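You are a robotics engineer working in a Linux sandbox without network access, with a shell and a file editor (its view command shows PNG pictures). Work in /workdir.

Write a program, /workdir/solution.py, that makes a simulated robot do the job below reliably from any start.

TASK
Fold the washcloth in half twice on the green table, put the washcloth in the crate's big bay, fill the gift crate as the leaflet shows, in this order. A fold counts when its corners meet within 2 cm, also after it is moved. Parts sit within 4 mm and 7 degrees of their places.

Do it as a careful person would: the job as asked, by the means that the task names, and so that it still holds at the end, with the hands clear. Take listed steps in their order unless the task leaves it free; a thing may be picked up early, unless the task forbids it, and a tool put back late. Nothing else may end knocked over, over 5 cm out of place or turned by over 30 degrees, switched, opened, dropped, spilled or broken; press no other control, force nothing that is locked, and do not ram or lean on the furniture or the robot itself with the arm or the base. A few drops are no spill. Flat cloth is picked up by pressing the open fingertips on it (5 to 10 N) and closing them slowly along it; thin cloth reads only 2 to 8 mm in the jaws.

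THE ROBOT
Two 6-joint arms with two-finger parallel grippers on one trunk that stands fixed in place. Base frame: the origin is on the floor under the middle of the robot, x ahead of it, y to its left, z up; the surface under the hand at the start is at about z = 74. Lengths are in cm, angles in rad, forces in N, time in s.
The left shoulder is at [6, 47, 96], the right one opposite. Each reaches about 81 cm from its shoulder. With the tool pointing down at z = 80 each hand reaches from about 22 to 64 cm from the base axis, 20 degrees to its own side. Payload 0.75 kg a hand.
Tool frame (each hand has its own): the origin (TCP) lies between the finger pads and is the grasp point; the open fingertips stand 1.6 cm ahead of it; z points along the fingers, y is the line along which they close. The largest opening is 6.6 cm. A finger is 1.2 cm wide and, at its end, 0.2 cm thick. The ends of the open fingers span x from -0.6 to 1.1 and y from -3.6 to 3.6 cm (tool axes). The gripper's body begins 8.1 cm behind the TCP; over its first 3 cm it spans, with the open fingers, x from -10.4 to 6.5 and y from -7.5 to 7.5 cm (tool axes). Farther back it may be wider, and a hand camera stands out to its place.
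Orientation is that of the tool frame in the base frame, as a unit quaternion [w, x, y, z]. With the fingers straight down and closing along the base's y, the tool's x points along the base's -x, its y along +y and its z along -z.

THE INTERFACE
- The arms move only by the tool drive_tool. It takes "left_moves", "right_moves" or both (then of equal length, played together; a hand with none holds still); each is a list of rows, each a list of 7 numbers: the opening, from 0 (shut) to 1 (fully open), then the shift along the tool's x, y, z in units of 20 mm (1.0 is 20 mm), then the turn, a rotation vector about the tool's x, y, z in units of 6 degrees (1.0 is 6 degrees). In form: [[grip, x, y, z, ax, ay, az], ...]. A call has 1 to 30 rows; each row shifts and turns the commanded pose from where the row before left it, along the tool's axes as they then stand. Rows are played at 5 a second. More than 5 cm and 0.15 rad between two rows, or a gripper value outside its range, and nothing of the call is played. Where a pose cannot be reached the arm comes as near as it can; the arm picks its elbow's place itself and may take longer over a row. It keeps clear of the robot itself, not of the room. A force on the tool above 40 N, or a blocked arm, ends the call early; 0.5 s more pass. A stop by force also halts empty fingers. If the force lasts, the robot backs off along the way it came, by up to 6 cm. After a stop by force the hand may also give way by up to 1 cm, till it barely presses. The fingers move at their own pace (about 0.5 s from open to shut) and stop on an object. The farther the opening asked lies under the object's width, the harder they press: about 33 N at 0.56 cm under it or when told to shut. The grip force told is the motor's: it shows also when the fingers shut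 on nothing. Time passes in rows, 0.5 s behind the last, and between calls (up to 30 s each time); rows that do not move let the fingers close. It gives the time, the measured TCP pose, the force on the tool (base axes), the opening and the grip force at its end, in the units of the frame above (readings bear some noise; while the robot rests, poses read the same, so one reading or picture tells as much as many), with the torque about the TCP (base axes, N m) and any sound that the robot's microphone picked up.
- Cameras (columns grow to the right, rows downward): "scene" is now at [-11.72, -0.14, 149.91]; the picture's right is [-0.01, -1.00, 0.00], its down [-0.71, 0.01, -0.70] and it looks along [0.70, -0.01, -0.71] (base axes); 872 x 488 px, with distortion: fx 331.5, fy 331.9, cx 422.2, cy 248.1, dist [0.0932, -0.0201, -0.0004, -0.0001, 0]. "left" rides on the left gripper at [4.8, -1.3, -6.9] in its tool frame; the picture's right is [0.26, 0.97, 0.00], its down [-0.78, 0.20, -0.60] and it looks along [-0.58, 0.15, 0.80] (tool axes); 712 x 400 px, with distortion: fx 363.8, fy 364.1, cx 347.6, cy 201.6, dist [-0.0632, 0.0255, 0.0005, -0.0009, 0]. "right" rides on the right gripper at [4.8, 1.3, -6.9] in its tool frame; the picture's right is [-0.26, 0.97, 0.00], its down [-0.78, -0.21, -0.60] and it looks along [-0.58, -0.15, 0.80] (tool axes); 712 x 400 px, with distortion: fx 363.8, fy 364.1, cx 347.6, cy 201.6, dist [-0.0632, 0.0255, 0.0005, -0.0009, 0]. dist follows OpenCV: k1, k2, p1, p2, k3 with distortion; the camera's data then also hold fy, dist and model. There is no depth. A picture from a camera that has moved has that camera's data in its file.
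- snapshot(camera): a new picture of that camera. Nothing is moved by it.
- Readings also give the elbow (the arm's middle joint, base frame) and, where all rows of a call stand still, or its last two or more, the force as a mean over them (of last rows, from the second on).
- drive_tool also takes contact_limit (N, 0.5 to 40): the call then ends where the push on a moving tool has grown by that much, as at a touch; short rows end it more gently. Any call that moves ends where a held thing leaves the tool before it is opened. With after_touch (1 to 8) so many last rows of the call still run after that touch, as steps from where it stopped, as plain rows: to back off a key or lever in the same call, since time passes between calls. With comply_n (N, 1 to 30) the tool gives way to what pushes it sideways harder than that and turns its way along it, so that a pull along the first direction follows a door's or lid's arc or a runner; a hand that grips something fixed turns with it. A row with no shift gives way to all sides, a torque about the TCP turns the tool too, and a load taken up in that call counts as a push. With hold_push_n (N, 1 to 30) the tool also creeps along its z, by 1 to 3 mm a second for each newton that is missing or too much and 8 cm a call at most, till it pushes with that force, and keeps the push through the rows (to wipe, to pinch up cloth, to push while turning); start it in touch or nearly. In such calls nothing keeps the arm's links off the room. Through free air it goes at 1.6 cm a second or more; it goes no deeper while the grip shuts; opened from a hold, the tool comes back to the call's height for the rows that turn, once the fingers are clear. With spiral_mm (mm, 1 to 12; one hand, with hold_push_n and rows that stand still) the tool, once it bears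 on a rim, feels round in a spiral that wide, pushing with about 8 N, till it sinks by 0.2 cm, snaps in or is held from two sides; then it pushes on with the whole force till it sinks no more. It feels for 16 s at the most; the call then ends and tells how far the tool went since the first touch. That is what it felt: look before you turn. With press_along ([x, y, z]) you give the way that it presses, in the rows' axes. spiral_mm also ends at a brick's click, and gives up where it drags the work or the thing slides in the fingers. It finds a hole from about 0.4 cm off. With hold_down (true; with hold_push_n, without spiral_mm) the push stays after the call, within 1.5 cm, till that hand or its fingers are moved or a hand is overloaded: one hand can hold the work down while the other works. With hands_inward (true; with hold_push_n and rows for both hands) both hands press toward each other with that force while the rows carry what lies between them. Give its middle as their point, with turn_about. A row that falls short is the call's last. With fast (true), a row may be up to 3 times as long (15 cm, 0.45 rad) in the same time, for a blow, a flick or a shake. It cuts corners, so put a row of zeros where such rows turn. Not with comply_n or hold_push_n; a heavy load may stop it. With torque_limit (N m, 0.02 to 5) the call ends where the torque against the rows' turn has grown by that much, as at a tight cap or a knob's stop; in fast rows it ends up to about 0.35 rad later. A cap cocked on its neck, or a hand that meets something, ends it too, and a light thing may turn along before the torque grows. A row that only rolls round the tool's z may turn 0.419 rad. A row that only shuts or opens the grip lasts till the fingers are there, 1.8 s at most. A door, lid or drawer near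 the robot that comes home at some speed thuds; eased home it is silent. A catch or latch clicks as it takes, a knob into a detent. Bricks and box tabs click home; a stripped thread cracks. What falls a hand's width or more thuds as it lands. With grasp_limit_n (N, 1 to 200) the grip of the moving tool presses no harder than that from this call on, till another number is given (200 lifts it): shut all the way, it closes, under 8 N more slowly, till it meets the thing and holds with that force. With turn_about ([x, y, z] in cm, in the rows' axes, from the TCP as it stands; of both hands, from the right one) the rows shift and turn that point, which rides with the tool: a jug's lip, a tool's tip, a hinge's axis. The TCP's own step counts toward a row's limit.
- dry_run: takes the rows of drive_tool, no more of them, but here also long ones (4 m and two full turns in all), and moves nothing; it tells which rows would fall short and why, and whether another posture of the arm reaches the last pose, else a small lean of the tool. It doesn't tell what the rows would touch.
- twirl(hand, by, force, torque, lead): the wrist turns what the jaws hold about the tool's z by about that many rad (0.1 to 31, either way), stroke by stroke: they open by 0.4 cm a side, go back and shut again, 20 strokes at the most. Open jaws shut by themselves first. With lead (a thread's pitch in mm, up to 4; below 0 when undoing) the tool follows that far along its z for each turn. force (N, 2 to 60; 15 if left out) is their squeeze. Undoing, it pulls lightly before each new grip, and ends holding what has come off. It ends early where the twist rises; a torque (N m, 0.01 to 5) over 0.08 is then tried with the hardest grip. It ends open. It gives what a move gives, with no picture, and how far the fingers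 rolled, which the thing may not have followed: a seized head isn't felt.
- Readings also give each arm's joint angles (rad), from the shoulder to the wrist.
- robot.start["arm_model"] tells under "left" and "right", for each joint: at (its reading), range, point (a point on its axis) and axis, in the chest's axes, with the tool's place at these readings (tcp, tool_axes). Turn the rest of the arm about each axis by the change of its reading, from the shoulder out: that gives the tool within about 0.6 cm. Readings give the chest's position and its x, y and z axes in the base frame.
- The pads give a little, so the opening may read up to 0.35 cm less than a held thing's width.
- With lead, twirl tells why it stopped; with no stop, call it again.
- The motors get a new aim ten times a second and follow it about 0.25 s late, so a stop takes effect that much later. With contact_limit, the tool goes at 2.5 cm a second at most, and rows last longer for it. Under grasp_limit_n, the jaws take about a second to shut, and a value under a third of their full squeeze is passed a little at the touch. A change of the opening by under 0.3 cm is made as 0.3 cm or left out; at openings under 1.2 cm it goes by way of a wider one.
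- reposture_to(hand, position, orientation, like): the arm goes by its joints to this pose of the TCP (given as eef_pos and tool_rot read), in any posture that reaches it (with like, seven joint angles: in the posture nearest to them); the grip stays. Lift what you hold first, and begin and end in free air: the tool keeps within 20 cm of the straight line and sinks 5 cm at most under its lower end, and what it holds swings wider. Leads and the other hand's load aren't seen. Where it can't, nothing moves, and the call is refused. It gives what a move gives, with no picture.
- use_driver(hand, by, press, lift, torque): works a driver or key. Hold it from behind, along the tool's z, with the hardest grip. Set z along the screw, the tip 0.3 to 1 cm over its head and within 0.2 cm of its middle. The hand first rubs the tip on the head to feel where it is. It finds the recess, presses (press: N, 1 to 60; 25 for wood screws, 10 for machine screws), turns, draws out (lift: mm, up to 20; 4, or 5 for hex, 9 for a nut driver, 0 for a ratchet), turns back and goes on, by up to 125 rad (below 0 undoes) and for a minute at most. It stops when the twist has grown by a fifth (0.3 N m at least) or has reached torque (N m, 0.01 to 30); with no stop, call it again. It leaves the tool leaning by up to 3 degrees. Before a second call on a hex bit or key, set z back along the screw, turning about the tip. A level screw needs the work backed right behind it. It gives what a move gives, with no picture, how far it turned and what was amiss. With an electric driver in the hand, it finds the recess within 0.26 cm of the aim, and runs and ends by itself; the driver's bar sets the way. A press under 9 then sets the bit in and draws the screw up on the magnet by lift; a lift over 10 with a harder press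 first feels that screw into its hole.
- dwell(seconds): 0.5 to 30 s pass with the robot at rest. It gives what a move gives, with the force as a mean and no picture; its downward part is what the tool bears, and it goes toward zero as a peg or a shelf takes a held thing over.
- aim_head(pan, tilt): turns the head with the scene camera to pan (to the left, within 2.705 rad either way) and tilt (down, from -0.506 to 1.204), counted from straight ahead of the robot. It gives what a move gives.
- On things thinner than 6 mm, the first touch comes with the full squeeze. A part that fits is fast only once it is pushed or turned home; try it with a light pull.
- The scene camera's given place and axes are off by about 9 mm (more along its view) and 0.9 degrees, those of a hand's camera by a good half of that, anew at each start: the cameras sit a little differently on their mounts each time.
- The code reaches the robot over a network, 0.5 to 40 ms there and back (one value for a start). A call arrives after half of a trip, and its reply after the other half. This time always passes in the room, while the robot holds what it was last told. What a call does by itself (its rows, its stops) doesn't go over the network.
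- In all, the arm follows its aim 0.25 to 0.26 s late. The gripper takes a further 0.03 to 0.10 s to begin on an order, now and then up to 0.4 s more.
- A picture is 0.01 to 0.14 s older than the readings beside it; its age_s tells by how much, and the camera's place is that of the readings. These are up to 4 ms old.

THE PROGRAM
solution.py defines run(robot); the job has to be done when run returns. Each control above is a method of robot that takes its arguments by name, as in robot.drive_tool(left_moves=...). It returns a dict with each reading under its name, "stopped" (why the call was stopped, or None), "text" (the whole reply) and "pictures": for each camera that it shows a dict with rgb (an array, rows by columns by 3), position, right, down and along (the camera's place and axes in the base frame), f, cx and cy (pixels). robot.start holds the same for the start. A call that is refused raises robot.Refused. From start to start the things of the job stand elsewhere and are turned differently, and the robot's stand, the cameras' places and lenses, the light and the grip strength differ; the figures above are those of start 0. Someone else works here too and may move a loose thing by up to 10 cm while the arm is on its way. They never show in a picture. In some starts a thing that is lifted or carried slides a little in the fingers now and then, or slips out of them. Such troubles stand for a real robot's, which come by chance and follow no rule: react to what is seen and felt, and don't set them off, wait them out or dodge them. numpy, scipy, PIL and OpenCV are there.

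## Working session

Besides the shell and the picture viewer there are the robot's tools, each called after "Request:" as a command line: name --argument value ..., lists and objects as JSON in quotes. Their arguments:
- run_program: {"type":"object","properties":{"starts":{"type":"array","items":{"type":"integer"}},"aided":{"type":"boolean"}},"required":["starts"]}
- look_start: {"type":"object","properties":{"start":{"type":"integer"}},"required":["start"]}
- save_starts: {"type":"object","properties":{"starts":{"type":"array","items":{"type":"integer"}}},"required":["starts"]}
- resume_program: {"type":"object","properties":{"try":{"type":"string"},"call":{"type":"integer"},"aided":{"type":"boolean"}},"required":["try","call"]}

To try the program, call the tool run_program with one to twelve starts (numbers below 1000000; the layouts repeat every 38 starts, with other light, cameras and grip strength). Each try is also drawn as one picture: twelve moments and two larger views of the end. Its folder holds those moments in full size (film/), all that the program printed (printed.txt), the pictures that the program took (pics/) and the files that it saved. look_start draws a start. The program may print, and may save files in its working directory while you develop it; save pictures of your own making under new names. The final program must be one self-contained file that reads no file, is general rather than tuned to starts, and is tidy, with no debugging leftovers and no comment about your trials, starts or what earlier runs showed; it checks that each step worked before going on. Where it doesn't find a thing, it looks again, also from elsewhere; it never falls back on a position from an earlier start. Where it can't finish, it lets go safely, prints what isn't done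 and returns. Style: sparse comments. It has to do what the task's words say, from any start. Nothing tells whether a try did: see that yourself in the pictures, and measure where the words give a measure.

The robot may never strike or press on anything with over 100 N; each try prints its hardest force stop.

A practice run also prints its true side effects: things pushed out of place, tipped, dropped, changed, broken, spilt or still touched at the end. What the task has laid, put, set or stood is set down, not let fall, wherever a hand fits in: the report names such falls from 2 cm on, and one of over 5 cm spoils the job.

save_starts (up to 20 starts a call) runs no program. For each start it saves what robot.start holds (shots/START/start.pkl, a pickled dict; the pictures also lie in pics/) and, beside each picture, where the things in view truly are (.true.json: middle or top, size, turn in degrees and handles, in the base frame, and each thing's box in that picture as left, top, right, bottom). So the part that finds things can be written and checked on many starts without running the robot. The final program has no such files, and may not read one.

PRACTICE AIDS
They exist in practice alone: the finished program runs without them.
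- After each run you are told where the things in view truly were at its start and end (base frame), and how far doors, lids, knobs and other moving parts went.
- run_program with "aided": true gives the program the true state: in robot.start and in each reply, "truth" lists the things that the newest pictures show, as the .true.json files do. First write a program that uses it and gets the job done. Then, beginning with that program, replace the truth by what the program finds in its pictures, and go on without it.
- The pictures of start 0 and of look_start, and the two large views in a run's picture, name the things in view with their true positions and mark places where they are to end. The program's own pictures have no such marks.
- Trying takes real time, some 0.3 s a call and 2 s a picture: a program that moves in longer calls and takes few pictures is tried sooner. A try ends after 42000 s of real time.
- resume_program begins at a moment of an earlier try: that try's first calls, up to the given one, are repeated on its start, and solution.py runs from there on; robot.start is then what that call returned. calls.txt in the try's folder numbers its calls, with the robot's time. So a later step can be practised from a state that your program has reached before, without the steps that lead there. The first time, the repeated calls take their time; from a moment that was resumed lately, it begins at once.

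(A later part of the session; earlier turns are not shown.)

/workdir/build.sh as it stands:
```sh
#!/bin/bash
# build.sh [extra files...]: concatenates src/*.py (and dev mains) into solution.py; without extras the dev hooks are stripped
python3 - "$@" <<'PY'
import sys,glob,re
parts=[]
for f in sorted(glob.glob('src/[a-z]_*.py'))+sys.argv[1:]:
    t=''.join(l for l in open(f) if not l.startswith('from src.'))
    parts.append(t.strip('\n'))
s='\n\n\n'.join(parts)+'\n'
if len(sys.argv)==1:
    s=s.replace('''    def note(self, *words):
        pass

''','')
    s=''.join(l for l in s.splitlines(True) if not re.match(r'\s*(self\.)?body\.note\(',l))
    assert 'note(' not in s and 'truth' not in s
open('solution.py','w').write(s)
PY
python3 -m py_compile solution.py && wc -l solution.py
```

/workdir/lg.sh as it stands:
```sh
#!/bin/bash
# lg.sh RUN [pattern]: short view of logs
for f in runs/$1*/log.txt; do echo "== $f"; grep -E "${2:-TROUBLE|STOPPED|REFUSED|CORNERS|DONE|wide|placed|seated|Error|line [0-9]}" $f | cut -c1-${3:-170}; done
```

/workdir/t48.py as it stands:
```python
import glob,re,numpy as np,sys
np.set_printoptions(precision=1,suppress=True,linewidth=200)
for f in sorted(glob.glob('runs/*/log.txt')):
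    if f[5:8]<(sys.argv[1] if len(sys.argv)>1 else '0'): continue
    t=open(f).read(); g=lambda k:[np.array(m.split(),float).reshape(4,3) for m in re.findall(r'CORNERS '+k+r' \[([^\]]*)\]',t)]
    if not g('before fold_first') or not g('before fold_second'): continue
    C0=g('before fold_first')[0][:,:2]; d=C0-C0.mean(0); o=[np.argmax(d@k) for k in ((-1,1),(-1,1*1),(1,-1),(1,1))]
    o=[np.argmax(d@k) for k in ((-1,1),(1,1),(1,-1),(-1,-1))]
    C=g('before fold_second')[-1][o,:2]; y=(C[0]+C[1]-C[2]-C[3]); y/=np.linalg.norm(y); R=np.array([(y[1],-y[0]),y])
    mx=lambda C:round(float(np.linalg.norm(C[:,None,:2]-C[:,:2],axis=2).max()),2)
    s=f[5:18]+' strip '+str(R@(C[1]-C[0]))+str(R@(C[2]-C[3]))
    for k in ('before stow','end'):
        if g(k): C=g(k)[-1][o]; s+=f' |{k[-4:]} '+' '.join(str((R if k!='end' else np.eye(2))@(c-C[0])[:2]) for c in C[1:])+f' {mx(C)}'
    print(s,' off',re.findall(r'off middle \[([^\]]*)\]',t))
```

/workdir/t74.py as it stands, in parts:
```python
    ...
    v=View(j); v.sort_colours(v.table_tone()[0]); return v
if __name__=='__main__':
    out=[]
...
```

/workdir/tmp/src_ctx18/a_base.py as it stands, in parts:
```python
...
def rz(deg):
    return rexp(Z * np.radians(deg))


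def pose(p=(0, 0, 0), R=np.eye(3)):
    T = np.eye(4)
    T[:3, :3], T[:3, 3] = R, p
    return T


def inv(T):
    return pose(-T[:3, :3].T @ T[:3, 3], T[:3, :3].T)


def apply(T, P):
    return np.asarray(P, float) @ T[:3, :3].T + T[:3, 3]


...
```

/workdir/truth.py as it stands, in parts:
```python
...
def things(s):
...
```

Request:
run_program --starts '[893704,399906,214003]' --aided true

```text
start 893704: the program ran to its end; ended at 191 s after 115 calls; force stops 0; side effects: none; picture: runs/116_start893704/film.png
truly, at the start (base frame, cm): washcloth middle [45.9, 6.7, 74.4], its own corners [[31.1, 21.4, 74.3], [31.2, -8.2, 74.3], [60.5, -7.6, 74.4], [60.5, 21.4, 74.3]], 98% lying open; green table top [65.5, -3.0, 74.0], turned -90.0 degrees; crate's big bay top [38.3, -23.3, 74.6], turned -90.0 degrees; long divider middle [43.2, 33.7, 76.5], turned -70.0 degrees; short divider middle [37.9, 35.1, 76.5], turned -70.0 degrees; short divider middle [33.7, 33.5, 76.5], turned -70.0 degrees; gift card middle [39.4, 24.6, 77.2], turned -70.0 degrees; bath oil bottle middle [71.5, -27.4, 78.9], turned -86.0 degrees; bath foam bottle middle [52.9, -38.7, 78.9], turned -7.0 degrees; bath salt jar middle [61.2, -17.3, 77.7], turned -144.0 degrees; body scrub jar middle [51.7, -52.1, 77.7], turned 165.0 degrees; body butter jar middle [56.2, -27.7, 77.2], turned -59.0 degrees; clay mask jar middle [63.3, -37.9, 77.2], turned -173.0 degrees; gift crate middle [38.0, -30.0, 76.6], turned -90.0 degrees; divider rack middle [39.0, 32.1, 74.7], turned -70.0 degrees
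truly, at the end (base frame, cm): washcloth middle [40.5, -22.4, 76.0], its own corners [[45.8, -15.1, 75.7], [47.1, -16.5, 77.1], [46.9, -15.1, 77.4], [47.1, -15.0, 76.8]], 25% lying open; green table top [65.5, -3.0, 74.0], turned -90.0 degrees; crate's big bay top [38.3, -24.6, 74.6], turned -90.0 degrees; long divider middle [43.2, 33.7, 76.5], turned -70.0 degrees; short divider middle [37.9, 35.1, 76.5], turned -70.0 degrees; short divider middle [33.7, 33.5, 76.5], turned -70.0 degrees; gift card middle [39.4, 24.6, 77.2], turned -70.0 degrees; bath oil bottle middle [71.5, -27.4, 78.9], turned -86.0 degrees; bath foam bottle middle [52.9, -38.7, 78.9], turned -7.0 degrees; bath salt jar middle [61.2, -17.3, 77.7], turned -144.0 degrees; body scrub jar middle [51.7, -52.1, 77.7], turned 165.0 degrees; body butter jar middle [56.2, -27.7, 77.2], turned -59.0 degrees; clay mask jar middle [63.3, -37.9, 77.2], turned -173.0 degrees; gift crate middle [38.1, -31.3, 76.6], turned -90.0 degrees; divider rack middle [39.0, 32.1, 74.7], turned -70.0 degrees

start 399906: the program ran to its end; ended at 171 s after 110 calls; force stops 0; side effects: none; picture: runs/116_start399906/film.png
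truly, at the start (base frame, cm): washcloth middle [48.4, 6.7, 74.4], its own corners [[33.8, 21.7, 74.3], [33.2, -7.7, 74.3], [62.5, -8.0, 74.4], [63.6, 20.9, 74.3]], 99% lying open; green table top [65.5, -3.0, 74.0], turned -90.0 degrees; crate's big bay top [38.3, -23.3, 74.6], turned -90.0 degrees; long divider middle [39.2, 32.1, 76.5], turned -118.0 degrees; short divider middle [36.7, 37.0, 76.5], turned -118.0 degrees; short divider middle [32.7, 39.1, 76.5], turned -118.0 degrees; gift card middle [29.9, 28.9, 77.2], turned -118.0 degrees; bath oil bottle middle [67.5, -38.1, 78.9], turned -176.0 degrees; bath foam bottle middle [66.2, -24.2, 78.9], turned -124.0 degrees; bath salt jar middle [56.3, -16.7, 77.7], turned 2.0 degrees; body scrub jar middle [75.3, -43.6, 77.7], turned -17.0 degrees; body butter jar middle [53.8, -27.3, 77.2], turned -74.0 degrees; clay mask jar middle [58.2, -35.7, 77.2], turned 31.0 degrees; divider rack middle [35.2, 34.2, 74.7], turned -118.0 degrees; gift leaflet middle [77.0, 5.9, 87.3], turned -85.0 degrees; lane divider middle [61.0, -80.5, 76.9], turned -90.0 degrees
truly, at the end (base frame, cm): washcloth middle [40.0, -20.9, 76.1], its own corners [[45.4, -13.8, 76.6], [47.1, -15.7, 77.1], [47.4, -14.2, 77.5], [47.5, -13.9, 76.7]], 25% lying open; green table top [65.5, -3.0, 74.0], turned -90.0 degrees; crate's big bay top [38.3, -23.3, 74.6], turned -90.0 degrees; long divider middle [39.2, 32.1, 76.5], turned -118.0 degrees; short divider middle [36.7, 37.0, 76.5], turned -118.0 degrees; short divider middle [32.7, 39.1, 76.5], turned -118.0 degrees; gift card middle [29.9, 28.9, 77.2], turned -118.0 degrees; bath oil bottle middle [67.5, -38.1, 78.9], turned -176.0 degrees; bath foam bottle middle [66.2, -24.2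, 78.9], turned -124.0 degrees; bath salt jar middle [56.3, -16.7, 77.7], turned 2.0 degrees; body scrub jar middle [75.3, -43.6, 77.7], turned -17.0 degrees; body butter jar middle [53.8, -27.3, 77.2], turned -74.0 degrees; clay mask jar middle [58.2, -35.7, 77.2], turned 31.0 degrees; divider rack middle [35.2, 34.2, 74.7], turned -118.0 degrees; gift crate middle [38.0, -30.0, 76.6], turned -90.0 degrees

start 214003: the program ran to its end; ended at 177 s after 106 calls; force stops 0; side effects: none; picture: runs/116_start214003/film.png
truly, at the start (base frame, cm): washcloth middle [47.4, -3.1, 74.4], its own corners [[32.9, 12.0, 74.3], [32.2, -17.4, 74.3], [61.4, -17.9, 74.4], [62.7, 11.0, 74.3]], 100% lying open; green table top [65.5, -13.0, 74.0], turned -90.0 degrees; crate's big bay top [38.3, -33.3, 74.6], turned -90.0 degrees; long divider middle [39.4, 29.5, 76.5], turned -58.0 degrees; short divider middle [33.8, 29.8, 76.5], turned -58.0 degrees; short divider middle [30.0, 27.4, 76.5], turned -58.0 degrees; gift card middle [37.5, 19.8, 77.2], turned -58.0 degrees; bath oil bottle middle [77.4, -44.0, 78.9], turned 175.0 degrees; bath foam bottle middle [66.0, -32.4, 78.9], turned -144.0 degrees; bath salt jar middle [53.6, -49.1, 77.7], turned 129.0 degrees; body scrub jar middle [63.7, -50.8, 77.7], turned 89.0 degrees; body butter jar middle [53.7, -27.4, 77.2], turned 116.0 degrees; clay mask jar middle [54.6, -40.3, 77.2], turned -157.0 degrees; gift crate middle [38.0, -40.0, 76.6], turned -90.0 degrees; divider rack middle [35.5, 27.1, 74.7], turned -58.0 degrees
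truly, at the end (base frame, cm): washcloth middle [40.4, -30.8, 76.1], its own corners [[46.7, -24.2, 75.0], [46.1, -24.5, 78.5], [47.2, -24.4, 77.8], [47.1, -23.8, 77.9]], 24% lying open; green table top [65.5, -13.0, 74.0], turned -90.0 degrees; crate's big bay top [38.3, -33.3, 74.6], turned -90.0 degrees; long divider middle [39.4, 29.5, 76.5], turned -58.0 degrees; short divider middle [33.8, 29.8, 76.5], turned -58.0 degrees; short divider middle [30.0, 27.4, 76.5], turned -58.0 degrees; gift card middle [37.5, 19.8, 77.2], turned -58.0 degrees; bath oil bottle middle [77.4, -44.0, 78.9], turned 175.0 degrees; bath foam bottle middle [66.0, -32.4, 78.9], turned -144.0 degrees; bath salt jar middle [53.6, -49.1, 77.7], turned 129.0 degrees; body scrub jar middle [63.7, -50.8, 77.7], turned 89.0 degrees; body butter jar middle [53.7, -27.4, 77.2], turned 116.0 degrees; clay mask jar middle [54.6, -40.3, 77.2], turned -157.0 degrees; gift crate middle [38.0, -40.0, 76.6], turned -90.0 degrees; divider rack middle [35.5, 27.1, 74.7], turned -58.0 degrees
```

```bash
cd /workdir && python3 t48.py 116 | cut -c1-220; ./lg.sh 116 "cloth |TROUBLE|rumpled|STOPPED" 120
```

```text
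116_start2140 strip [0.4 1.9][1.1 2. ] |stow [0.3 1.9] [0.6 0.7] [-0.3  0.4] 1.92 |end [0.4 0.4] [ 0.5 -0.2] [-0.6 -0.3] 1.22  off ['0.24 0.2 ', '0.09 0.22']
116_start3999 strip [2.8 0.6][0.5 0.7] |stow [2.8 0.5] [2.6 0.1] [ 2.1 -1.3] 2.84 |end [ 2.1 -0.1] [ 2.  -0.4] [ 1.7 -1.9] 2.55  off ['-0.02  0.34', '0.14 0.39']
116_start8937 strip [1.7 0.6][0.  0.9] |stow [1.4 0.6] [0.8 1.2] [ 0.9 -0.5] 1.7 |end [1.3 0.1] [1.1 0. ] [ 1.3 -1.4] 1.91  off ['-0.06  0.06', '0.03 0.1 ']
== runs/116_start214003/log.txt
022 cloth [47.98 -3.28] [30.73 29.57]
043 cloth [47.68 -3.78] [29.52 29.95]
062 cloth [39.06 -3.43] [15.72 31.82]
086 cloth [39.12  4.49] [16.35 15.93]
087 rumpled 0.96
106 cloth [ 41.85 -31.88] [17.6  14.43]
106 DONE the washcloth 177.00
== runs/116_start399906/log.txt
023 cloth [48.98  6.82] [30.68 29.54]
045 cloth [48.98  6.54] [29.6  29.98]
066 cloth [39.23  6.7 ] [15.9  30.81]
091 cloth [39.81  6.41] [16.34 16.01]
092 rumpled 0.97
110 cloth [ 41.21 -21.35] [17.73 14.78]
110 DONE the washcloth 170.60
== runs/116_start893704/log.txt
022 cloth [46.47  6.04] [30.62 29.96]
027 cloth [46.47  6.1 ] [30.61 29.9 ]
049 cloth [46.54  5.42] [29.5  29.91]
067 cloth [39.06  4.34] [15.48 31.18]
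093 cloth [38.98  7.49] [16.42 15.97]
094 rumpled 0.96
115 cloth [ 41.91 -23.58] [17.42 15.05]
115 DONE the washcloth 190.30
```

```bash
cd /workdir; for d in runs/116_*; do awk '{s+=$4} END {print FILENAME, s, NR}' $d/times.txt; done; for d in runs/102_start66 runs/097_start100; do awk '{s+=$4} END {print FILENAME, s, NR}' $d/times.txt; done; uptime
```

```text
runs/116_start214003/times.txt 1186.8 106
runs/116_start399906/times.txt 1012.4 110
runs/116_start893704/times.txt 1224.4 115
runs/102_start66/times.txt 2385.7 373
runs/097_start100/times.txt 908.5 87
 10:04:46 up 1 day,  8:17,  0 users,  load average: 0.00, 0.01, 0.02
```

```bash
cd /workdir && cat truth.py | head -20; python3 - <<'EOF'
import numpy as np
from truth import things
from src.a_base import *
np.set_printoptions(precision=1,suppress=True)
for s in range(38):
    t=things(s); t={x['name']:x for x in t} if isinstance(t,list) else t
    c=t['washcloth']; r=t['divider rack']; c=c[0] if isinstance(c,list) else c; r=r[0] if isinstance(r,list) else r
    C=np.array(c['own_corners']); T=pose((*r['centre'][:2],74),rz(r['yaw']))
    E=np.vstack([np.linspace(C[i],C[(i+1)%4],60) for i in range(4)]); Q=apply(inv(T),E)
    d=np.max(np.abs(Q[:,:2])-(10.4,5.6),1); i=d.argmin()
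    if d[i]<1.2: print(s,'depth %.2f'%d[i],'at',E[i],'rack frame',Q[i,:2],'corner',C[0],'yaw',r['yaw'],r['centre'])
EOF
ls runs | grep -E "start(10|48|86|124)$"
```

```text
import json,glob,numpy as np
def things(s):
    out={}
    for c in ('left','right','scene'):
        for t in json.load(open(f'shots/{s}/pics/000_{c}.true.json'))['things']:
            l=out.setdefault(t['name'],[])
            k=t.get('centre',t.get('top'))
            if all(k!=u.get('centre',u.get('top')) for u in l): l.append(t)
    return out
0 depth -0.15 at [39.9 21.3 74.3] rack frame [10.2  5.5] corner [33.4 21.1 74.3] yaw -108.0 [37.9, 32.6, 74.7]
080_start48
081_start48
082_start48
083_start48
084_start48
095_start86Traceback (most recent call last):
  File "<stdin>", line 7, in <module>
KeyError: 'divider rack'
```

```bash
cd /workdir && python3 - <<'EOF'
import numpy as np
from truth import things
from src.a_base import *
np.set_printoptions(precision=1,suppress=True)
for s in range(38):
    t=things(s)
    if 'divider rack' not in t or 'washcloth' not in t: print(s,'?',end='; '); continue
    c=t['washcloth'][0]; r=t['divider rack'][0]
    C=np.array(c['own_corners']); T=pose((*r['centre'][:2],74),rz(r['yaw']))
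    E=np.vstack([np.linspace(C[i],C[(i+1)%4],60) for i in range(4)]); Q=apply(inv(T),E)
    d=np.max(np.abs(Q[:,:2])-(10.4,5.6),1); i=d.argmin()
    if d[i]<1.2: print(s,'depth %.2f'%d[i],'at',E[i],'rack frame',Q[i,:2],'corner',C[0],'yaw',r['yaw'],r['centre'])
EOF
grep -E "CHECKPOINT|CORNERS|pinch|lifted|cloth " runs/095_start86/log.txt | head -24 | cut -c1-170; ls runs/095_start86/pics | head -40 | grep png | tr '\n' ' '
```

```text
0 depth -0.15 at [39.9 21.3 74.3] rack frame [10.2  5.5] corner [33.4 21.1 74.3] yaw -108.0 [37.9, 32.6, 74.7]
7 ?; 8 ?; 10 depth -0.69 at [42.  21.7 74.3] rack frame [9.6 4.9] corner [33.  21.8 74.3] yaw -108.0 [40.3, 32.4, 74.7]
11 depth 0.23 at [36.4 21.4 74.3] rack frame [10.6  5.7] corner [30.8 21.3 74.3] yaw -90.0 [30.7, 32.0, 74.7]
14 depth -0.34 at [35.7 21.7 74.3] rack frame [10.1 -5.1] corner [26.1 22.1 74.3] yaw -59.0 [34.9, 33.0, 74.7]
20 depth -0.66 at [38.1 21.4 74.3] rack frame [ 9.7 -4.5] corner [31.1 21.4 74.3] yaw -70.0 [39.0, 32.1, 74.7]
27 depth -0.33 at [46.7 21.5 74.3] rack frame [10.1  4.9] corner [32.2 21.8 74.3] yaw -108.0 [45.2, 32.6, 74.7]
32 depth 0.53 at [35.3 21.8 74.3] rack frame [10.9  5.9] corner [33.8 21.8 74.3] yaw -118.0 [35.2, 34.2, 74.7]
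33 depth -0.45 at [34.6 16.3 75.9] rack frame [ 9.9 -4.5] corner [34.6 16.3 75.9] yaw -85.0 [38.2, 26.6, 74.7]
36 ?; 019 CHECKPOINT s0 call 19
023 cloth [47.83  6.75] [30.66 29.82]
023 CORNERS before fold_first [33.  21.8 74.3 32.8 -7.7 74.3 62.1 -7.5 74.4 62.5 21.6 74.3] xy [29.5  41.3  29.5  29.3  41.72 29.1 ] 3d 41.72
023 CHECKPOINT pre_fold_first call 23
028 cloth [47.83  6.73] [30.63 29.84]
028 CORNERS before fold_first [33.  21.8 74.3 32.8 -7.7 74.3 62.1 -7.5 74.4 62.5 21.6 74.3] xy [29.5  41.3  29.5  29.3  41.72 29.1 ] 3d 41.72
028 CHECKPOINT pre_fold_first call 28
037 pinch None (([-0.29  0.74  0.04] 0.47) ([-1.03 -0.29  0.08] 0.40))
040 lifted None (0.47 0.40)
048 cloth [38.71  4.54] [15.5  30.79]
048 CORNERS before fold_second [ 41.1  19.   74.4  45.6 -10.1  74.4  45.9  -8.9  74.9  43.6  20.6  75. ] xy [29.45 28.31  2.97  1.24 30.77 29.59] 3d 30.77
048 CHECKPOINT pre_fold_second call 48
056 pinch None (([-0.44  0.42 -0.1 ] 0.87))
058 lifted None (0.71)
071 cloth [36.34  9.77] [16.48 15.77]
071 CORNERS before stow [41.5 16.9 74.3 40.9 17.  76.4 41.  18.6 75.5 42.2 17.1 74.9] xy [0.61 1.77 0.73 1.6  1.3  1.92] 3d 2.19
071 CHECKPOINT pre_stow call 71
080 pinch None (([-1.02  1.5   0.36] 1.40))
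082 lifted None (1.36)
092 cloth [ 40.9  -22.89] [16.87 14.99]
092 CORNERS end [ 46.6 -15.1  76.6  45.  -15.9  77.6  46.4 -15.1  77.7  47.3 -16.4  75.7] xy [1.79 0.2  1.48 1.61 2.35 1.58] 3d 3.02
092 DONE the washcloth 146.80
092 CHECKPOINT s1 call 92
123 CHECKPOINT s2 call 123
000_left.png 000_right.png 000_scene.png 004_left.png 005_right.png 008_scene.png 010_left.png 011_right.png 014_left.png 015_right.png 018_left.png 019_right.png 023_left.png 027_scene.png 028_scene.png 033_scene.png 034_scene.png 041_scene.png 050_scene.png 057_scene.png 
```

```bash
cd /workdir && ./build.sh && python3 lint.py; cp solution.py tmp/clean_v18a.py
```

```text
2346 solution.py
never used run
long lines []
```

Request:
run_program --starts '[717696,868645,281542,366825,83642,961644,969800,695377,564362,567290]'

```text
start 717696: the program ran to its end; ended at 500 s after 371 calls; force stops 0; side effects: none; picture: runs/117_start717696/film.png
truly, at the start (base frame, cm): washcloth middle [42.9, 5.5, 74.4], its own corners [[27.8, 19.9, 74.3], [28.3, -9.5, 74.3], [57.5, -8.8, 74.4], [57.6, 20.2, 74.3]], 99% lying open; green table top [65.5, -3.0, 74.0], turned -90.0 degrees; crate's big bay top [38.3, -23.3, 74.6], turned -90.0 degrees; long divider middle [49.3, 39.6, 76.5], turned -109.0 degrees; short divider middle [46.1, 44.1, 76.5], turned -109.0 degrees; short divider middle [41.9, 45.6, 76.5], turned -109.0 degrees; gift card middle [40.6, 35.0, 77.2], turned -109.0 degrees; bath oil bottle middle [69.6, -39.9, 78.9], turned -178.0 degrees; bath foam bottle middle [61.9, -33.8, 78.9], turned 31.0 degrees; bath salt jar middle [70.2, -23.8, 77.7], turned 34.0 degrees; body scrub jar middle [54.1, -42.9, 77.7], turned 10.0 degrees; body butter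 jar middle [57.3, -14.2, 77.2], turned 14.0 degrees; clay mask jar middle [53.5, -31.6, 77.2], turned -19.0 degrees; lane divider middle [61.0, -80.5, 76.9], turned -90.0 degrees; lane divider middle [61.0, -85.5, 76.9], turned -90.0 degrees; lane divider middle [61.0, -90.5, 76.9], turned -90.0 degrees
truly, at the end (base frame, cm): washcloth middle [40.5, -21.3, 76.0], its own corners [[47.2, -13.8, 76.2], [46.8, -15.5, 77.2], [46.7, -14.2, 77.0], [47.0, -14.4, 76.4]], 24% lying open; green table top [65.5, -3.0, 74.0], turned -90.0 degrees; crate's big bay top [38.3, -23.3, 74.6], turned -90.0 degrees; long divider middle [38.2, -40.1, 76.7], turned 180.0 degrees; short divider middle [41.4, -40.1, 76.7], turned -90.0 degrees; short divider middle [35.0, -40.2, 76.7], turned -90.0 degrees; gift card middle [28.0, -24.0, 78.0], turned -90.0 degrees; bath oil bottle middle [44.8, -36.8, 79.5], turned 130.0 degrees; bath foam bottle middle [44.9, -43.2, 79.5], turned -28.0 degrees; bath salt jar middle [38.4, -36.7, 78.3], turned -32.0 degrees; body scrub jar middle [38.2, -43.3, 78.3], turned -41.0 degrees; body butter jar middle [31.7, -36.9, 77.8], turned -63.0 degrees; clay mask jar middle [31.6, -43.3, 77.8], turned 10.0 degrees; divider rack middle [44.9, 41.1, 74.7], turned -110.0 degrees; gift crate middle [38.0, -30.0, 76.6], turned -90.0 degrees

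start 868645: the program ran to its end; ended at 534 s after 385 calls; force stops 0; side effects: none; picture: runs/117_start868645/film.png
truly, at the start (base frame, cm): washcloth middle [48.0, -3.7, 74.4], its own corners [[34.2, 11.9, 74.3], [32.1, -17.4, 74.3], [61.3, -19.2, 74.4], [63.9, 9.7, 74.3]], 99% lying open; green table top [65.5, -13.0, 74.0], turned -90.0 degrees; crate's big bay top [38.3, -33.3, 74.6], turned -90.0 degrees; long divider middle [49.7, 30.9, 76.5], turned -103.0 degrees; short divider middle [46.0, 35.0, 76.5], turned -103.0 degrees; short divider middle [41.6, 36.1, 76.5], turned -103.0 degrees; gift card middle [41.5, 25.4, 77.2], turned -103.0 degrees; bath oil bottle middle [64.2, -40.3, 78.9], turned -91.0 degrees; bath foam bottle middle [64.7, -60.0, 78.9], turned 73.0 degrees; bath salt jar middle [72.4, -41.8, 77.7], turned 24.0 degrees; body scrub jar middle [69.4, -52.4, 77.7], turned 0.0 degrees; body butter jar middle [61.0, -29.1, 77.2], turned -119.0 degrees; clay mask jar middle [56.8, -40.6, 77.2], turned -102.0 degrees; lane divider middle [61.0, -90.5, 76.9], turned -90.0 degrees
truly, at the end (base frame, cm): washcloth middle [40.2, -30.9, 76.0], its own corners [[46.8, -23.9, 75.8], [46.4, -25.2, 77.4], [47.5, -24.5, 77.1], [47.9, -23.8, 76.9]], 26% lying open; green table top [65.5, -13.0, 74.0], turned -90.0 degrees; crate's big bay top [38.6, -33.2, 74.6], turned -91.0 degrees; long divider middle [38.3, -49.9, 76.7], turned 179.0 degrees; short divider middle [41.5, -50.0, 76.7], turned -91.0 degrees; short divider middle [35.1, -49.9, 76.7], turned -91.0 degrees; gift card middle [28.2, -33.7, 78.0], turned -90.0 degrees; bath oil bottle middle [44.9, -46.9, 79.5], turned -53.0 degrees; bath foam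 bottle middle [44.7, -53.2, 79.5], turned 145.0 degrees; bath salt jar middle [38.5, -46.9, 78.3], turned -26.0 degrees; body scrub jar middle [38.6, -53.3, 78.3], turned 49.0 degrees; body butter jar middle [31.9, -46.6, 77.8], turned 177.0 degrees; clay mask jar middle [31.9, -53.2, 77.8], turned -65.0 degrees; gift crate middle [38.2, -39.9, 76.6], turned -91.0 degrees; divider rack middle [45.2, 31.9, 74.7], turned -103.0 degrees

start 281542: the program ran to its end; ended at 527 s after 368 calls; force stops 0; side effects: none; picture: runs/117_start281542/film.png
truly, at the start (base frame, cm): washcloth middle [48.6, 6.9, 74.4], its own corners [[33.4, 21.1, 74.3], [34.1, -8.1, 74.3], [63.3, -7.2, 74.4], [63.1, 21.8, 74.3]], 98% lying open; green table top [65.5, -3.0, 74.0], turned -90.0 degrees; crate's big bay top [38.3, -23.3, 74.6], turned -90.0 degrees; long divider middle [42.2, 31.2, 76.5], turned -108.0 degrees; short divider middle [38.9, 35.6, 76.5], turned -108.0 degrees; short divider middle [34.6, 37.0, 76.5], turned -108.0 degrees; gift card middle [33.6, 26.4, 77.2], turned -108.0 degrees; bath oil bottle middle [68.2, -17.7, 78.9], turned -158.0 degrees; bath foam bottle middle [60.1, -37.6, 78.9], turned 52.0 degrees; bath salt jar middle [54.5, -25.8, 77.7], turned -105.0 degrees; body scrub jar middle [79.7, -38.3, 77.7], turned 30.0 degrees; body butter jar middle [56.4, -52.3, 77.2], turned 41.0 degrees; clay mask jar middle [55.2, -18.2, 77.2], turned -180.0 degrees; gift crate middle [38.0, -30.0, 76.6], turned -90.0 degrees; divider rack middle [37.9, 32.6, 74.7], turned -108.0 degrees
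truly, at the end (base frame, cm): washcloth middle [40.2, -22.5, 76.1], its own corners [[46.6, -15.1, 75.8], [46.3, -16.4, 77.1], [47.2, -15.6, 76.5], [47.3, -15.8, 75.9]], 25% lying open; green table top [65.5, -3.0, 74.0], turned -90.0 degrees; crate's big bay top [38.4, -24.6, 74.6], turned -90.0 degrees; long divider middle [38.3, -41.4, 76.7], turned -180.0 degrees; short divider middle [41.6, -41.4, 76.7], turned -90.0 degrees; short divider middle [35.1, -41.4, 76.7], turned -90.0 degrees; gift card middle [28.0, -25.4, 78.0], turned -90.0 degrees; bath oil bottle middle [44.7, -38.0, 79.5], turned 131.0 degrees; bath foam bottle middle [44.9, -44.4, 79.5], turned -2.0 degrees; bath salt jar middle [38.3, -38.0, 78.3], turned -100.0 degrees; body scrub jar middle [38.5, -44.8, 78.3], turned 70.0 degrees; body butter jar middle [32.0, -38.2, 77.8], turned 92.0 degrees; clay mask jar middle [32.0, -44.8, 77.8], turned 104.0 degrees; divider rack middle [37.4, 32.8, 74.7], turned -107.0 degrees; gift crate middle [38.1, -31.3, 76.6], turned -90.0 degrees

start 366825: the program ran to its end; ended at 542 s after 386 calls; force stops 0; side effects: none; picture: runs/117_start366825/film.png
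truly, at the start (base frame, cm): washcloth middle [46.0, 6.9, 74.4], its own corners [[30.8, 21.3, 74.3], [31.4, -8.1, 74.3], [60.7, -7.3, 74.4], [60.6, 21.7, 74.3]], 99% lying open; green table top [65.5, -3.0, 74.0], turned -90.0 degrees; crate's big bay top [38.3, -23.3, 74.6], turned -90.0 degrees; long divider middle [35.2, 32.0, 76.5], turned -90.0 degrees; short divider middle [30.7, 35.2, 76.5], turned -90.0 degrees; short divider middle [26.2, 35.2, 76.5], turned -90.0 degrees; gift card middle [28.5, 24.8, 77.2], turned -90.0 degrees; bath oil bottle middle [74.8, -46.2, 78.9], turned -163.0 degrees; bath foam bottle middle [54.2, -16.1, 78.9], turned -13.0 degrees; bath salt jar middle [71.3, -34.8, 77.7], turned -109.0 degrees; body scrub jar middle [55.1, -47.7, 77.7], turned -110.0 degrees; body butter jar middle [64.4, -18.0, 77.2], turned -11.0 degrees; clay mask jar middle [57.1, -38.5, 77.2], turned -167.0 degrees; gift crate middle [38.0, -30.0, 76.6], turned -90.0 degrees; divider rack middle [30.7, 32.0, 74.7], turned -90.0 degrees
truly, at the end (base frame, cm): washcloth middle [40.8, -22.1, 76.1], its own corners [[48.0, -15.2, 76.4], [47.6, -16.7, 77.4], [47.8, -15.7, 77.2], [48.0, -15.8, 76.5]], 24% lying open; green table top [65.5, -3.0, 74.0], turned -90.0 degrees; crate's big bay top [38.6, -24.6, 74.6], turned -91.0 degrees; long divider middle [38.5, -41.4, 76.7], turned 179.0 degrees; short divider middle [41.7, -41.4, 76.7], turned -90.0 degrees; short divider middle [35.3, -41.3, 76.7], turned -91.0 degrees; gift card middle [28.3, -25.2, 78.0], turned -90.0 degrees; bath oil bottle middle [44.9, -38.0, 79.5], turned 151.0 degrees; bath foam bottle middle [44.6, -44.7, 79.5], turned -92.0 degrees; bath salt jar middle [38.5, -38.1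, 78.3], turned -165.0 degrees; body scrub jar middle [38.3, -44.8, 78.3], turned -155.0 degrees; body butter jar middle [32.0, -38.0, 77.8], turned -82.0 degrees; clay mask jar middle [31.8, -44.6, 77.8], turned 140.0 degrees; divider rack middle [30.5, 32.0, 74.7], turned -89.0 degrees; gift crate middle [38.2, -31.3, 76.6], turned -91.0 degrees

start 83642: the program ran to its end; ended at 548 s after 387 calls; force stops 0; side effects: none; picture: runs/117_start83642/film.png
truly, at the start (base frame, cm): washcloth middle [50.5, -4.3, 74.4], its own corners [[34.8, 9.6, 74.3], [36.4, -19.7, 74.3], [65.6, -18.0, 74.4], [64.6, 11.0, 74.3]], 99% lying open; green table top [65.5, -13.0, 74.0], turned -90.0 degrees; crate's big bay top [38.3, -33.3, 74.6], turned -90.0 degrees; long divider middle [44.8, 26.4, 76.5], turned -66.0 degrees; short divider middle [39.4, 27.5, 76.5], turned -66.0 degrees; short divider middle [35.3, 25.6, 76.5], turned -66.0 degrees; gift card middle [41.6, 17.1, 77.2], turned -66.0 degrees; bath oil bottle middle [69.8, -46.2, 78.9], turned -117.0 degrees; bath foam bottle middle [53.4, -24.4, 78.9], turned -78.0 degrees; bath salt jar middle [74.1, -35.9, 77.7], turned 129.0 degrees; body scrub jar middle [54.3, -49.1, 77.7], turned -89.0 degrees; body butter jar middle [64.6, -26.0, 77.2], turned -66.0 degrees; clay mask jar middle [62.9, -36.8, 77.2], turned -95.0 degrees; gift crate middle [38.0, -40.0, 76.6], turned -90.0 degrees; divider rack middle [40.7, 24.5, 74.7], turned -66.0 degrees
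truly, at the end (base frame, cm): washcloth middle [40.0, -31.0, 76.0], its own corners [[46.4, -23.8, 75.8], [47.4, -25.3, 77.1], [47.1, -24.0, 76.7], [47.2, -24.2, 76.1]], 24% lying open; green table top [65.5, -13.0, 74.0], turned -90.0 degrees; crate's big bay top [38.3, -33.3, 74.6], turned -90.0 degrees; long divider middle [38.2, -50.1, 76.7], turned 180.0 degrees; short divider middle [41.4, -50.1, 76.7], turned -90.0 degrees; short divider middle [35.0, -50.1, 76.7], turned -90.0 degrees; gift card middle [27.9, -34.0, 78.0], turned -90.0 degrees; bath oil bottle middle [44.6, -46.9, 79.5], turned -80.0 degrees; bath foam bottle middle [44.8, -53.2, 79.5], turned -148.0 degrees; bath salt jar middle [38.5, -46.7, 78.3], turned 74.0 degrees; body scrub jar middle [38.2, -53.4, 78.3], turned -131.0 degrees; body butter jar middle [32.0, -46.8, 77.8], turned -41.0 degrees; clay mask jar middle [31.8, -53.4, 77.8], turned -150.0 degrees; gift crate middle [38.0, -40.0, 76.6], turned -90.0 degrees; divider rack middle [40.5, 24.4, 74.7], turned -65.0 degrees

start 961644: the program ran to its end; ended at 511 s after 355 calls; force stops 0; side effects: none; picture: runs/117_start961644/film.png
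truly, at the start (base frame, cm): washcloth middle [50.6, 1.3, 74.4], its own corners [[36.0, 16.3, 74.3], [35.4, -13.1, 74.3], [64.6, -13.5, 74.4], [65.8, 15.4, 74.3]], 99% lying open; green table top [70.5, -8.0, 74.0], turned -90.0 degrees; crate's big bay top [43.3, -28.3, 74.6], turned -90.0 degrees; long divider middle [44.7, 35.7, 76.5], turned -50.0 degrees; short divider middle [39.2, 35.3, 76.5], turned -50.0 degrees; short divider middle [35.8, 32.5, 76.5], turned -50.0 degrees; gift card middle [44.2, 25.9, 77.2], turned -50.0 degrees; bath oil bottle middle [77.6, -48.6, 78.9], turned -37.0 degrees; bath foam bottle middle [69.6, -20.3, 78.9], turned 150.0 degrees; bath salt jar middle [71.3, -36.4, 77.7], turned 25.0 degrees; body scrub jar middle [66.2, -48.6, 77.7], turned -169.0 degrees; body butter jar middle [61.9, -28.6, 77.2], turned -96.0 degrees; clay mask jar middle [62.4, -36.3, 77.2], turned -102.0 degrees; divider rack middle [41.3, 32.9, 74.7], turned -50.0 degrees
truly, at the end (base frame, cm): washcloth middle [45.5, -25.7, 76.1], its own corners [[52.1, -18.8, 77.1], [52.0, -20.1, 78.0], [51.9, -19.0, 78.2], [52.4, -19.4, 77.2]], 24% lying open; green table top [70.5, -8.0, 74.0], turned -90.0 degrees; crate's big bay top [43.3, -28.3, 74.6], turned -90.0 degrees; long divider middle [43.2, -45.1, 76.7], turned 180.0 degrees; short divider middle [46.5, -45.1, 76.7], turned -90.0 degrees; short divider middle [40.1, -45.1, 76.7], turned -91.0 degrees; gift card middle [33.0, -28.9, 78.0], turned -90.0 degrees; bath oil bottle middle [49.7, -42.0, 79.5], turned 38.0 degrees; bath foam bottle middle [49.8, -48.3, 79.5], turned 170.0 degrees; bath salt jar middle [43.2, -41.8, 78.3], turned -30.0 degrees; body scrub jar middle [43.1,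 -48.2, 78.3], turned 147.0 degrees; body butter jar middle [36.6, -41.7, 77.8], turned -100.0 degrees; clay mask jar middle [36.8, -48.2, 77.8], turned -69.0 degrees; gift crate middle [43.0, -35.0, 76.6], turned -90.0 degrees; divider rack middle [41.2, 32.8, 74.7], turned -50.0 degrees

start 969800: the program ran to its end; ended at 486 s after 345 calls; force stops 0; side effects: none; picture: runs/117_start969800/film.png
truly, at the start (base frame, cm): washcloth middle [45.5, -4.1, 74.4], its own corners [[30.4, 10.4, 74.3], [30.9, -19.0, 74.3], [60.1, -18.3, 74.4], [60.2, 10.7, 74.3]], 100% lying open; green table top [65.5, -13.0, 74.0], turned -90.0 degrees; crate's big bay top [38.3, -33.3, 74.6], turned -90.0 degrees; long divider middle [49.1, 30.8, 76.5], turned -106.0 degrees; short divider middle [45.7, 35.1, 76.5], turned -106.0 degrees; short divider middle [41.3, 36.4, 76.5], turned -106.0 degrees; gift card middle [40.7, 25.7, 77.2], turned -106.0 degrees; bath oil bottle middle [53.6, -57.1, 78.9], turned -97.0 degrees; bath foam bottle middle [53.4, -24.9, 78.9], turned -158.0 degrees; bath salt jar middle [78.3, -44.5, 77.7], turned -5.0 degrees; body scrub jar middle [53.7, -37.0, 77.7], turned -8.0 degrees; body butter jar middle [64.5, -42.5, 77.2], turned 81.0 degrees; clay mask jar middle [68.6, -57.8, 77.2], turned 36.0 degrees; gift crate middle [38.0, -40.0, 76.6], turned -90.0 degrees; divider rack middle [44.8, 32.1, 74.7], turned -106.0 degrees
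truly, at the end (base frame, cm): washcloth middle [40.5, -31.4, 75.9], its own corners [[47.1, -23.8, 75.7], [47.0, -25.5, 76.9], [47.1, -24.2, 76.5], [47.4, -24.6, 75.8]], 25% lying open; green table top [65.5, -13.0, 74.0], turned -90.0 degrees; crate's big bay top [38.3, -33.3, 74.6], turned -90.0 degrees; long divider middle [38.3, -50.1, 76.7], turned 180.0 degrees; short divider middle [41.5, -50.1, 76.7], turned -90.0 degrees; short divider middle [35.1, -50.1, 76.7], turned -91.0 degrees; gift card middle [28.0, -34.0, 78.0], turned -90.0 degrees; bath oil bottle middle [44.9, -47.1, 79.5], turned -37.0 degrees; bath foam bottle middle [44.8, -53.2, 79.5], turned 132.0 degrees; bath salt jar middle [38.5, -47.0, 78.3], turned -67.0 degrees; body scrub jar middle [38.3, -53.4, 78.3], turned -65.0 degrees; body butter jar middle [31.9, -46.8, 77.8], turned 121.0 degrees; clay mask jar middle [31.8, -53.5, 77.8], turned 90.0 degrees; gift crate middle [38.1, -40.0, 76.6], turned -90.0 degrees; divider rack middle [44.6, 32.2, 74.7], turned -105.0 degrees

start 695377: the program ran to its end; ended at 571 s after 423 calls; force stops 0; side effects: none; picture: runs/117_start695377/film.png
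truly, at the start (base frame, cm): washcloth middle [41.7, 5.5, 74.4], its own corners [[26.9, 20.2, 74.3], [26.7, -9.2, 74.3], [56.0, -9.1, 74.4], [56.7, 19.8, 74.3]], 99% lying open; green table top [65.5, -3.0, 74.0], turned -90.0 degrees; crate's big bay top [38.3, -23.3, 74.6], turned -90.0 degrees; long divider middle [36.5, 33.0, 76.5], turned -87.0 degrees; short divider middle [31.8, 36.0, 76.5], turned -87.0 degrees; short divider middle [27.3, 35.7, 76.5], turned -87.0 degrees; gift card middle [30.2, 25.5, 77.2], turned -87.0 degrees; bath oil bottle middle [70.1, -33.4, 78.9], turned 177.0 degrees; bath foam bottle middle [64.5, -51.7, 78.9], turned -120.0 degrees; bath salt jar middle [55.1, -22.5, 77.7], turned 51.0 degrees; body scrub jar middle [56.6, -43.9, 77.7], turned -79.0 degrees; body butter jar middle [66.1, -19.9, 77.2], turned 173.0 degrees; clay mask jar middle [73.6, -42.9, 77.2], turned 152.0 degrees; lane divider middle [61.0, -80.5, 76.9], turned -90.0 degrees; lane divider middle [61.0, -85.5, 76.9], turned -90.0 degrees; divider rack middle [32.0, 32.8, 74.7], turned -87.0 degrees
truly, at the end (base frame, cm): washcloth middle [40.5, -20.7, 76.0], its own corners [[46.7, -13.8, 75.8], [47.0, -15.1, 77.3], [47.0, -13.8, 77.7], [47.6, -13.8, 77.0]], 25% lying open; green table top [65.5, -3.0, 74.0], turned -90.0 degrees; crate's big bay top [38.6, -23.1, 74.6], turned -91.0 degrees; long divider middle [38.3, -39.9, 76.7], turned 179.0 degrees; short divider middle [41.5, -40.0, 76.7], turned -97.0 degrees; short divider middle [35.1, -39.9, 76.7], turned -91.0 degrees; gift card middle [28.3, -23.7, 78.0], turned -91.0 degrees; bath oil bottle middle [45.2, -36.5, 79.5], turned 120.0 degrees; bath foam bottle middle [44.7, -43.5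, 79.5], turned -72.0 degrees; bath salt jar middle [38.3, -36.5, 78.3], turned 68.0 degrees; body scrub jar middle [38.3, -43.2, 78.3], turned -127.0 degrees; body butter jar middle [31.8, -36.6, 77.8], turned 103.0 degrees; clay mask jar middle [31.9, -43.2, 77.8], turned 102.0 degrees; divider rack middle [31.9, 32.8, 74.7], turned -86.0 degrees; gift crate middle [38.2, -29.8, 76.6], turned -91.0 degrees

start 564362: the program ran to its end; ended at 491 s after 351 calls; force stops 0; side effects: none; picture: runs/117_start564362/film.png
truly, at the start (base frame, cm): washcloth middle [49.2, 5.5, 74.4], its own corners [[34.4, 20.2, 74.3], [34.3, -9.2, 74.3], [63.5, -9.1, 74.4], [64.2, 19.9, 74.3]], 99% lying open; green table top [65.5, -3.0, 74.0], turned -90.0 degrees; crate's big bay top [38.3, -23.3, 74.6], turned -90.0 degrees; long divider middle [43.2, 34.3, 76.5], turned -115.0 degrees; short divider middle [40.5, 39.1, 76.5], turned -115.0 degrees; short divider middle [36.4, 41.1, 76.5], turned -115.0 degrees; gift card middle [34.1, 30.7, 77.2], turned -115.0 degrees; bath oil bottle middle [58.1, -41.8, 78.9], turned -51.0 degrees; bath foam bottle middle [70.1, -35.9, 78.9], turned 2.0 degrees; bath salt jar middle [61.8, -17.0, 77.7], turned 1.0 degrees; body scrub jar middle [69.2, -26.1, 77.7], turned 60.0 degrees; body butter jar middle [54.7, -23.3, 77.2], turned -86.0 degrees; clay mask jar middle [59.1, -30.8, 77.2], turned 101.0 degrees; divider rack middle [39.1, 36.3, 74.7], turned -115.0 degrees; lane divider middle [61.0, -80.5, 76.9], turned -90.0 degrees
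truly, at the end (base frame, cm): washcloth middle [40.7, -20.7, 76.1], its own corners [[47.4, -13.7, 76.6], [47.6, -15.0, 77.5], [47.6, -14.0, 77.4], [47.8, -14.3, 76.6]], 24% lying open; green table top [65.5, -3.0, 74.0], turned -90.0 degrees; crate's big bay top [38.6, -23.2, 74.6], turned -91.0 degrees; long divider middle [38.5, -39.9, 76.7], turned 179.0 degrees; short divider middle [41.7, -40.0, 76.7], turned -91.0 degrees; short divider middle [35.2, -39.9, 76.7], turned -91.0 degrees; gift card middle [28.3, -23.8, 78.0], turned -90.0 degrees; bath oil bottle middle [44.9, -36.8, 79.5], turned -12.0 degrees; bath foam bottle middle [44.6, -43.4, 79.5], turned 36.0 degrees; bath salt jar middle [38.5, -36.7, 78.3], turned -79.0 degrees; body scrub jar middle [38.5, -43.1, 78.3], turned 82.0 degrees; body butter jar middle [32.0, -36.5, 77.8], turned -68.0 degrees; clay mask jar middle [31.8, -43.2, 77.8], turned 128.0 degrees; divider rack middle [39.0, 36.2, 74.7], turned -114.0 degrees; gift crate middle [38.3, -29.9, 76.6], turned -91.0 degrees

start 567290: the program ran to its end; ended at 529 s after 376 calls; force stops 0; side effects: none; picture: runs/117_start567290/film.png
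truly, at the start (base frame, cm): washcloth middle [44.5, -5.7, 74.4], its own corners [[29.9, 9.4, 74.3], [29.3, -20.0, 74.3], [58.5, -20.5, 74.4], [59.7, 8.5, 74.3]], 100% lying open; green table top [65.5, -13.0, 74.0], turned -90.0 degrees; crate's big bay top [38.3, -33.3, 74.6], turned -90.0 degrees; long divider middle [40.3, 28.5, 76.5], turned -86.0 degrees; short divider middle [35.6, 31.4, 76.5], turned -86.0 degrees; short divider middle [31.1, 31.0, 76.5], turned -86.0 degrees; gift card middle [34.1, 20.8, 77.2], turned -86.0 degrees; bath oil bottle middle [66.7, -34.1, 78.9], turned -150.0 degrees; bath foam bottle middle [65.0, -25.6, 78.9], turned 150.0 degrees; bath salt jar middle [75.6, -42.3, 77.7], turned 21.0 degrees; body scrub jar middle [56.0, -50.1, 77.7], turned -22.0 degrees; body butter jar middle [58.2, -34.7, 77.2], turned -111.0 degrees; clay mask jar middle [66.9, -46.7, 77.2], turned 20.0 degrees; gift crate middle [38.0, -40.0, 76.6], turned -90.0 degrees; divider rack middle [35.8, 28.2, 74.7], turned -86.0 degrees
truly, at the end (base frame, cm): washcloth middle [40.5, -30.8, 76.0], its own corners [[46.6, -23.9, 75.4], [46.8, -24.6, 77.6], [47.0, -23.7, 77.5], [47.5, -23.7, 76.7]], 25% lying open; green table top [65.5, -13.0, 74.0], turned -90.0 degrees; crate's big bay top [38.4, -33.3, 74.6], turned -90.0 degrees; long divider middle [38.6, -50.1, 76.7], turned -180.0 degrees; short divider middle [41.8, -50.1, 76.7], turned -91.0 degrees; short divider middle [35.4, -50.1, 76.7], turned -90.0 degrees; gift card middle [28.1, -34.1, 78.0], turned -90.0 degrees; bath oil bottle middle [45.1, -47.0, 79.5], turned 152.0 degrees; bath foam bottle middle [45.2, -53.5, 79.5], turned 175.0 degrees; bath salt jar middle [38.8, -46.7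, 78.3], turned 62.0 degrees; body scrub jar middle [38.6, -53.5, 78.3], turned -63.0 degrees; body butter jar middle [32.1, -46.9, 77.8], turned -168.0 degrees; clay mask jar middle [32.2, -53.4, 77.8], turned -25.0 degrees; gift crate middle [38.2, -40.0, 76.6], turned -90.0 degrees; divider rack middle [35.7, 28.1, 74.7], turned -86.0 degrees
```

```bash
cd /workdir; ls runs/117_start695377; cat runs/117_*/printed.txt | head; cat > chk.py <<'EOF'
import numpy as np
from src.a_base import *
# start: corners, bay (x,y,yaw), long, short, short, card (x,y,yaw), six jars
D={
717696:([[47.2,-13.8],[46.8,-15.5],[46.7,-14.2],[47.0,-14.4]],(38.3,-23.3,-90),[(38.2,-40.1,180),(41.4,-40.1,-90),(35.0,-40.2,-90),(28.0,-24.0,-90)],[(44.8,-36.8),(44.9,-43.2),(38.4,-36.7),(38.2,-43.3),(31.7,-36.9),(31.6,-43.3)]),
868645:([[46.8,-23.9],[46.4,-25.2],[47.5,-24.5],[47.9,-23.8]],(38.6,-33.2,-91),[(38.3,-49.9,179),(41.5,-50.0,-91),(35.1,-49.9,-91),(28.2,-33.7,-90)],[(44.9,-46.9),(44.7,-53.2),(38.5,-46.9),(38.6,-53.3),(31.9,-46.6),(31.9,-53.2)]),
281542:([[46.6,-15.1],[46.3,-16.4],[47.2,-15.6],[47.3,-15.8]],(38.4,-24.6,-90),[(38.3,-41.4,180),(41.6,-41.4,-90),(35.1,-41.4,-90),(28.0,-25.4,-90)],[(44.7,-38.0),(44.9,-44.4),(38.3,-38.0),(38.5,-44.8),(32.0,-38.2),(32.0,-44.8)]),
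366825:([[48.0,-15.2],[47.6,-16.7],[47.8,-15.7],[48.0,-15.8]],(38.6,-24.6,-91),[(38.5,-41.4,179),(41.7,-41.4,-90),(35.3,-41.3,-91),(28.3,-25.2,-90)],[(44.9,-38.0),(44.6,-44.7),(38.5,-38.1),(38.3,-44.8),(32.0,-38.0),(31.8,-44.6)]),
83642:([[46.4,-23.8],[47.4,-25.3],[47.1,-24.0],[47.2,-24.2]],(38.3,-33.3,-90),[(38.2,-50.1,180),(41.4,-50.1,-90),(35.0,-50.1,-90),(27.9,-34.0,-90)],[(44.6,-46.9),(44.8,-53.2),(38.5,-46.7),(38.2,-53.4),(32.0,-46.8),(31.8,-53.4)]),
961644:([[52.1,-18.8],[52.0,-20.1],[51.9,-19.0],[52.4,-19.4]],(43.3,-28.3,-90),[(43.2,-45.1,180),(46.5,-45.1,-90),(40.1,-45.1,-91),(33.0,-28.9,-90)],[(49.7,-42.0),(49.8,-48.3),(43.2,-41.8),(43.1,-48.2),(36.6,-41.7),(36.8,-48.2)]),
969800:([[47.1,-23.8],[47.0,-25.5],[47.1,-24.2],[47.4,-24.6]],(38.3,-33.3,-90),[(38.3,-50.1,180),(41.5,-50.1,-90),(35.1,-50.1,-91),(28.0,-34.0,-90)],[(44.9,-47.1),(44.8,-53.2),(38.5,-47.0),(38.3,-53.4),(31.9,-46.8),(31.8,-53.5)]),
695377:([[46.7,-13.8],[47.0,-15.1],[47.0,-13.8],[47.6,-13.8]],(38.6,-23.1,-91),[(38.3,-39.9,179),(41.5,-40.0,-97),(35.1,-39.9,-91),(28.3,-23.7,-91)],[(45.2,-36.5),(44.7,-43.5),(38.3,-36.5),(38.3,-43.2),(31.8,-36.6),(31.9,-43.2)]),
564362:([[47.4,-13.7],[47.6,-15.0],[47.6,-14.0],[47.8,-14.3]],(38.6,-23.2,-91),[(38.5,-39.9,179),(41.7,-40.0,-91),(35.2,-39.9,-91),(28.3,-23.8,-90)],[(44.9,-36.8),(44.6,-43.4),(38.5,-36.7),(38.5,-43.1),(32.0,-36.5),(31.8,-43.2)]),
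567290:([[46.6,-23.9],[46.8,-24.6],[47.0,-23.7],[47.5,-23.7]],(38.4,-33.3,-90),[(38.6,-50.1,180),(41.8,-50.1,-91),(35.4,-50.1,-90),(28.1,-34.1,-90)],[(45.1,-47.0),(45.2,-53.5),(38.8,-46.7),(38.6,-53.5),(32.1,-46.9),(32.2,-53.4)]),
}
def report(D):
    for s,(C,bay,plates,jars) in D.items():
        C=np.array(C); gap=np.linalg.norm(C[:,None]-C,axis=2).max()
        T=pose((*bay[:2],0),rz(bay[2]+90))@pose((0,-6.7,0)); loc=lambda p:apply(inv(T),(*p[:2],0))[:2]
        P=[np.linalg.norm(loc(p)-g) for p,g in zip(plates,((0,-10.1),(3.25,-10.1),(-3.25,-10.1),(-10.35,6.03)))]
        A=[abs((p[2]-bay[2]+45)%90-45) for p in plates]
        J=[np.linalg.norm(loc(p)-(x,y)) for p,(x,y) in zip(jars,product((6.5,0,-6.5),(-6.84,-13.36)))]
        print(s,'gap %.2f plates %.2f deg %d jars'%(gap,max(P),max(A)),np.round(J,2))
if __name__=='__main__': report(D)
EOF
python3 chk.py
```

```text
calls.txt
film
film.png
pics
printed.txt
solution.py
717696 gap 1.75 plates 0.15 deg 0 jars [0.04 0.19 0.17 0.12 0.12 0.21]
868645 gap 2.05 plates 0.10 deg 1 jars [0.06 0.18 0.21 0.35 0.04 0.16]
281542 gap 1.33 plates 0.14 deg 0 jars [0.24 0.26 0.17 0.17 0.12 0.17]
366825 gap 1.55 plates 0.25 deg 1 jars [0.25 0.16 0.14 0.15 0.14 0.07]
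83642 gap 1.80 plates 0.15 deg 0 jars [0.21 0.16 0.24 0.11 0.2  0.04]
961644 gap 1.30 plates 0.10 deg 1 jars [0.19 0.06 0.11 0.26 0.24 0.16]
969800 gap 1.70 plates 0.06 deg 1 jars [0.28 0.16 0.26 0.04 0.11 0.14]
695377 gap 1.43 plates 0.13 deg 6 jars [0.42 0.23 0.15 0.07 0.1  0.22]
564362 gap 1.32 plates 0.22 deg 1 jars [0.06 0.15 0.14 0.3  0.18 0.07]
567290 gap 1.14 plates 0.25 deg 1 jars [0.26 0.33 0.42 0.24 0.21 0.3 ]
```

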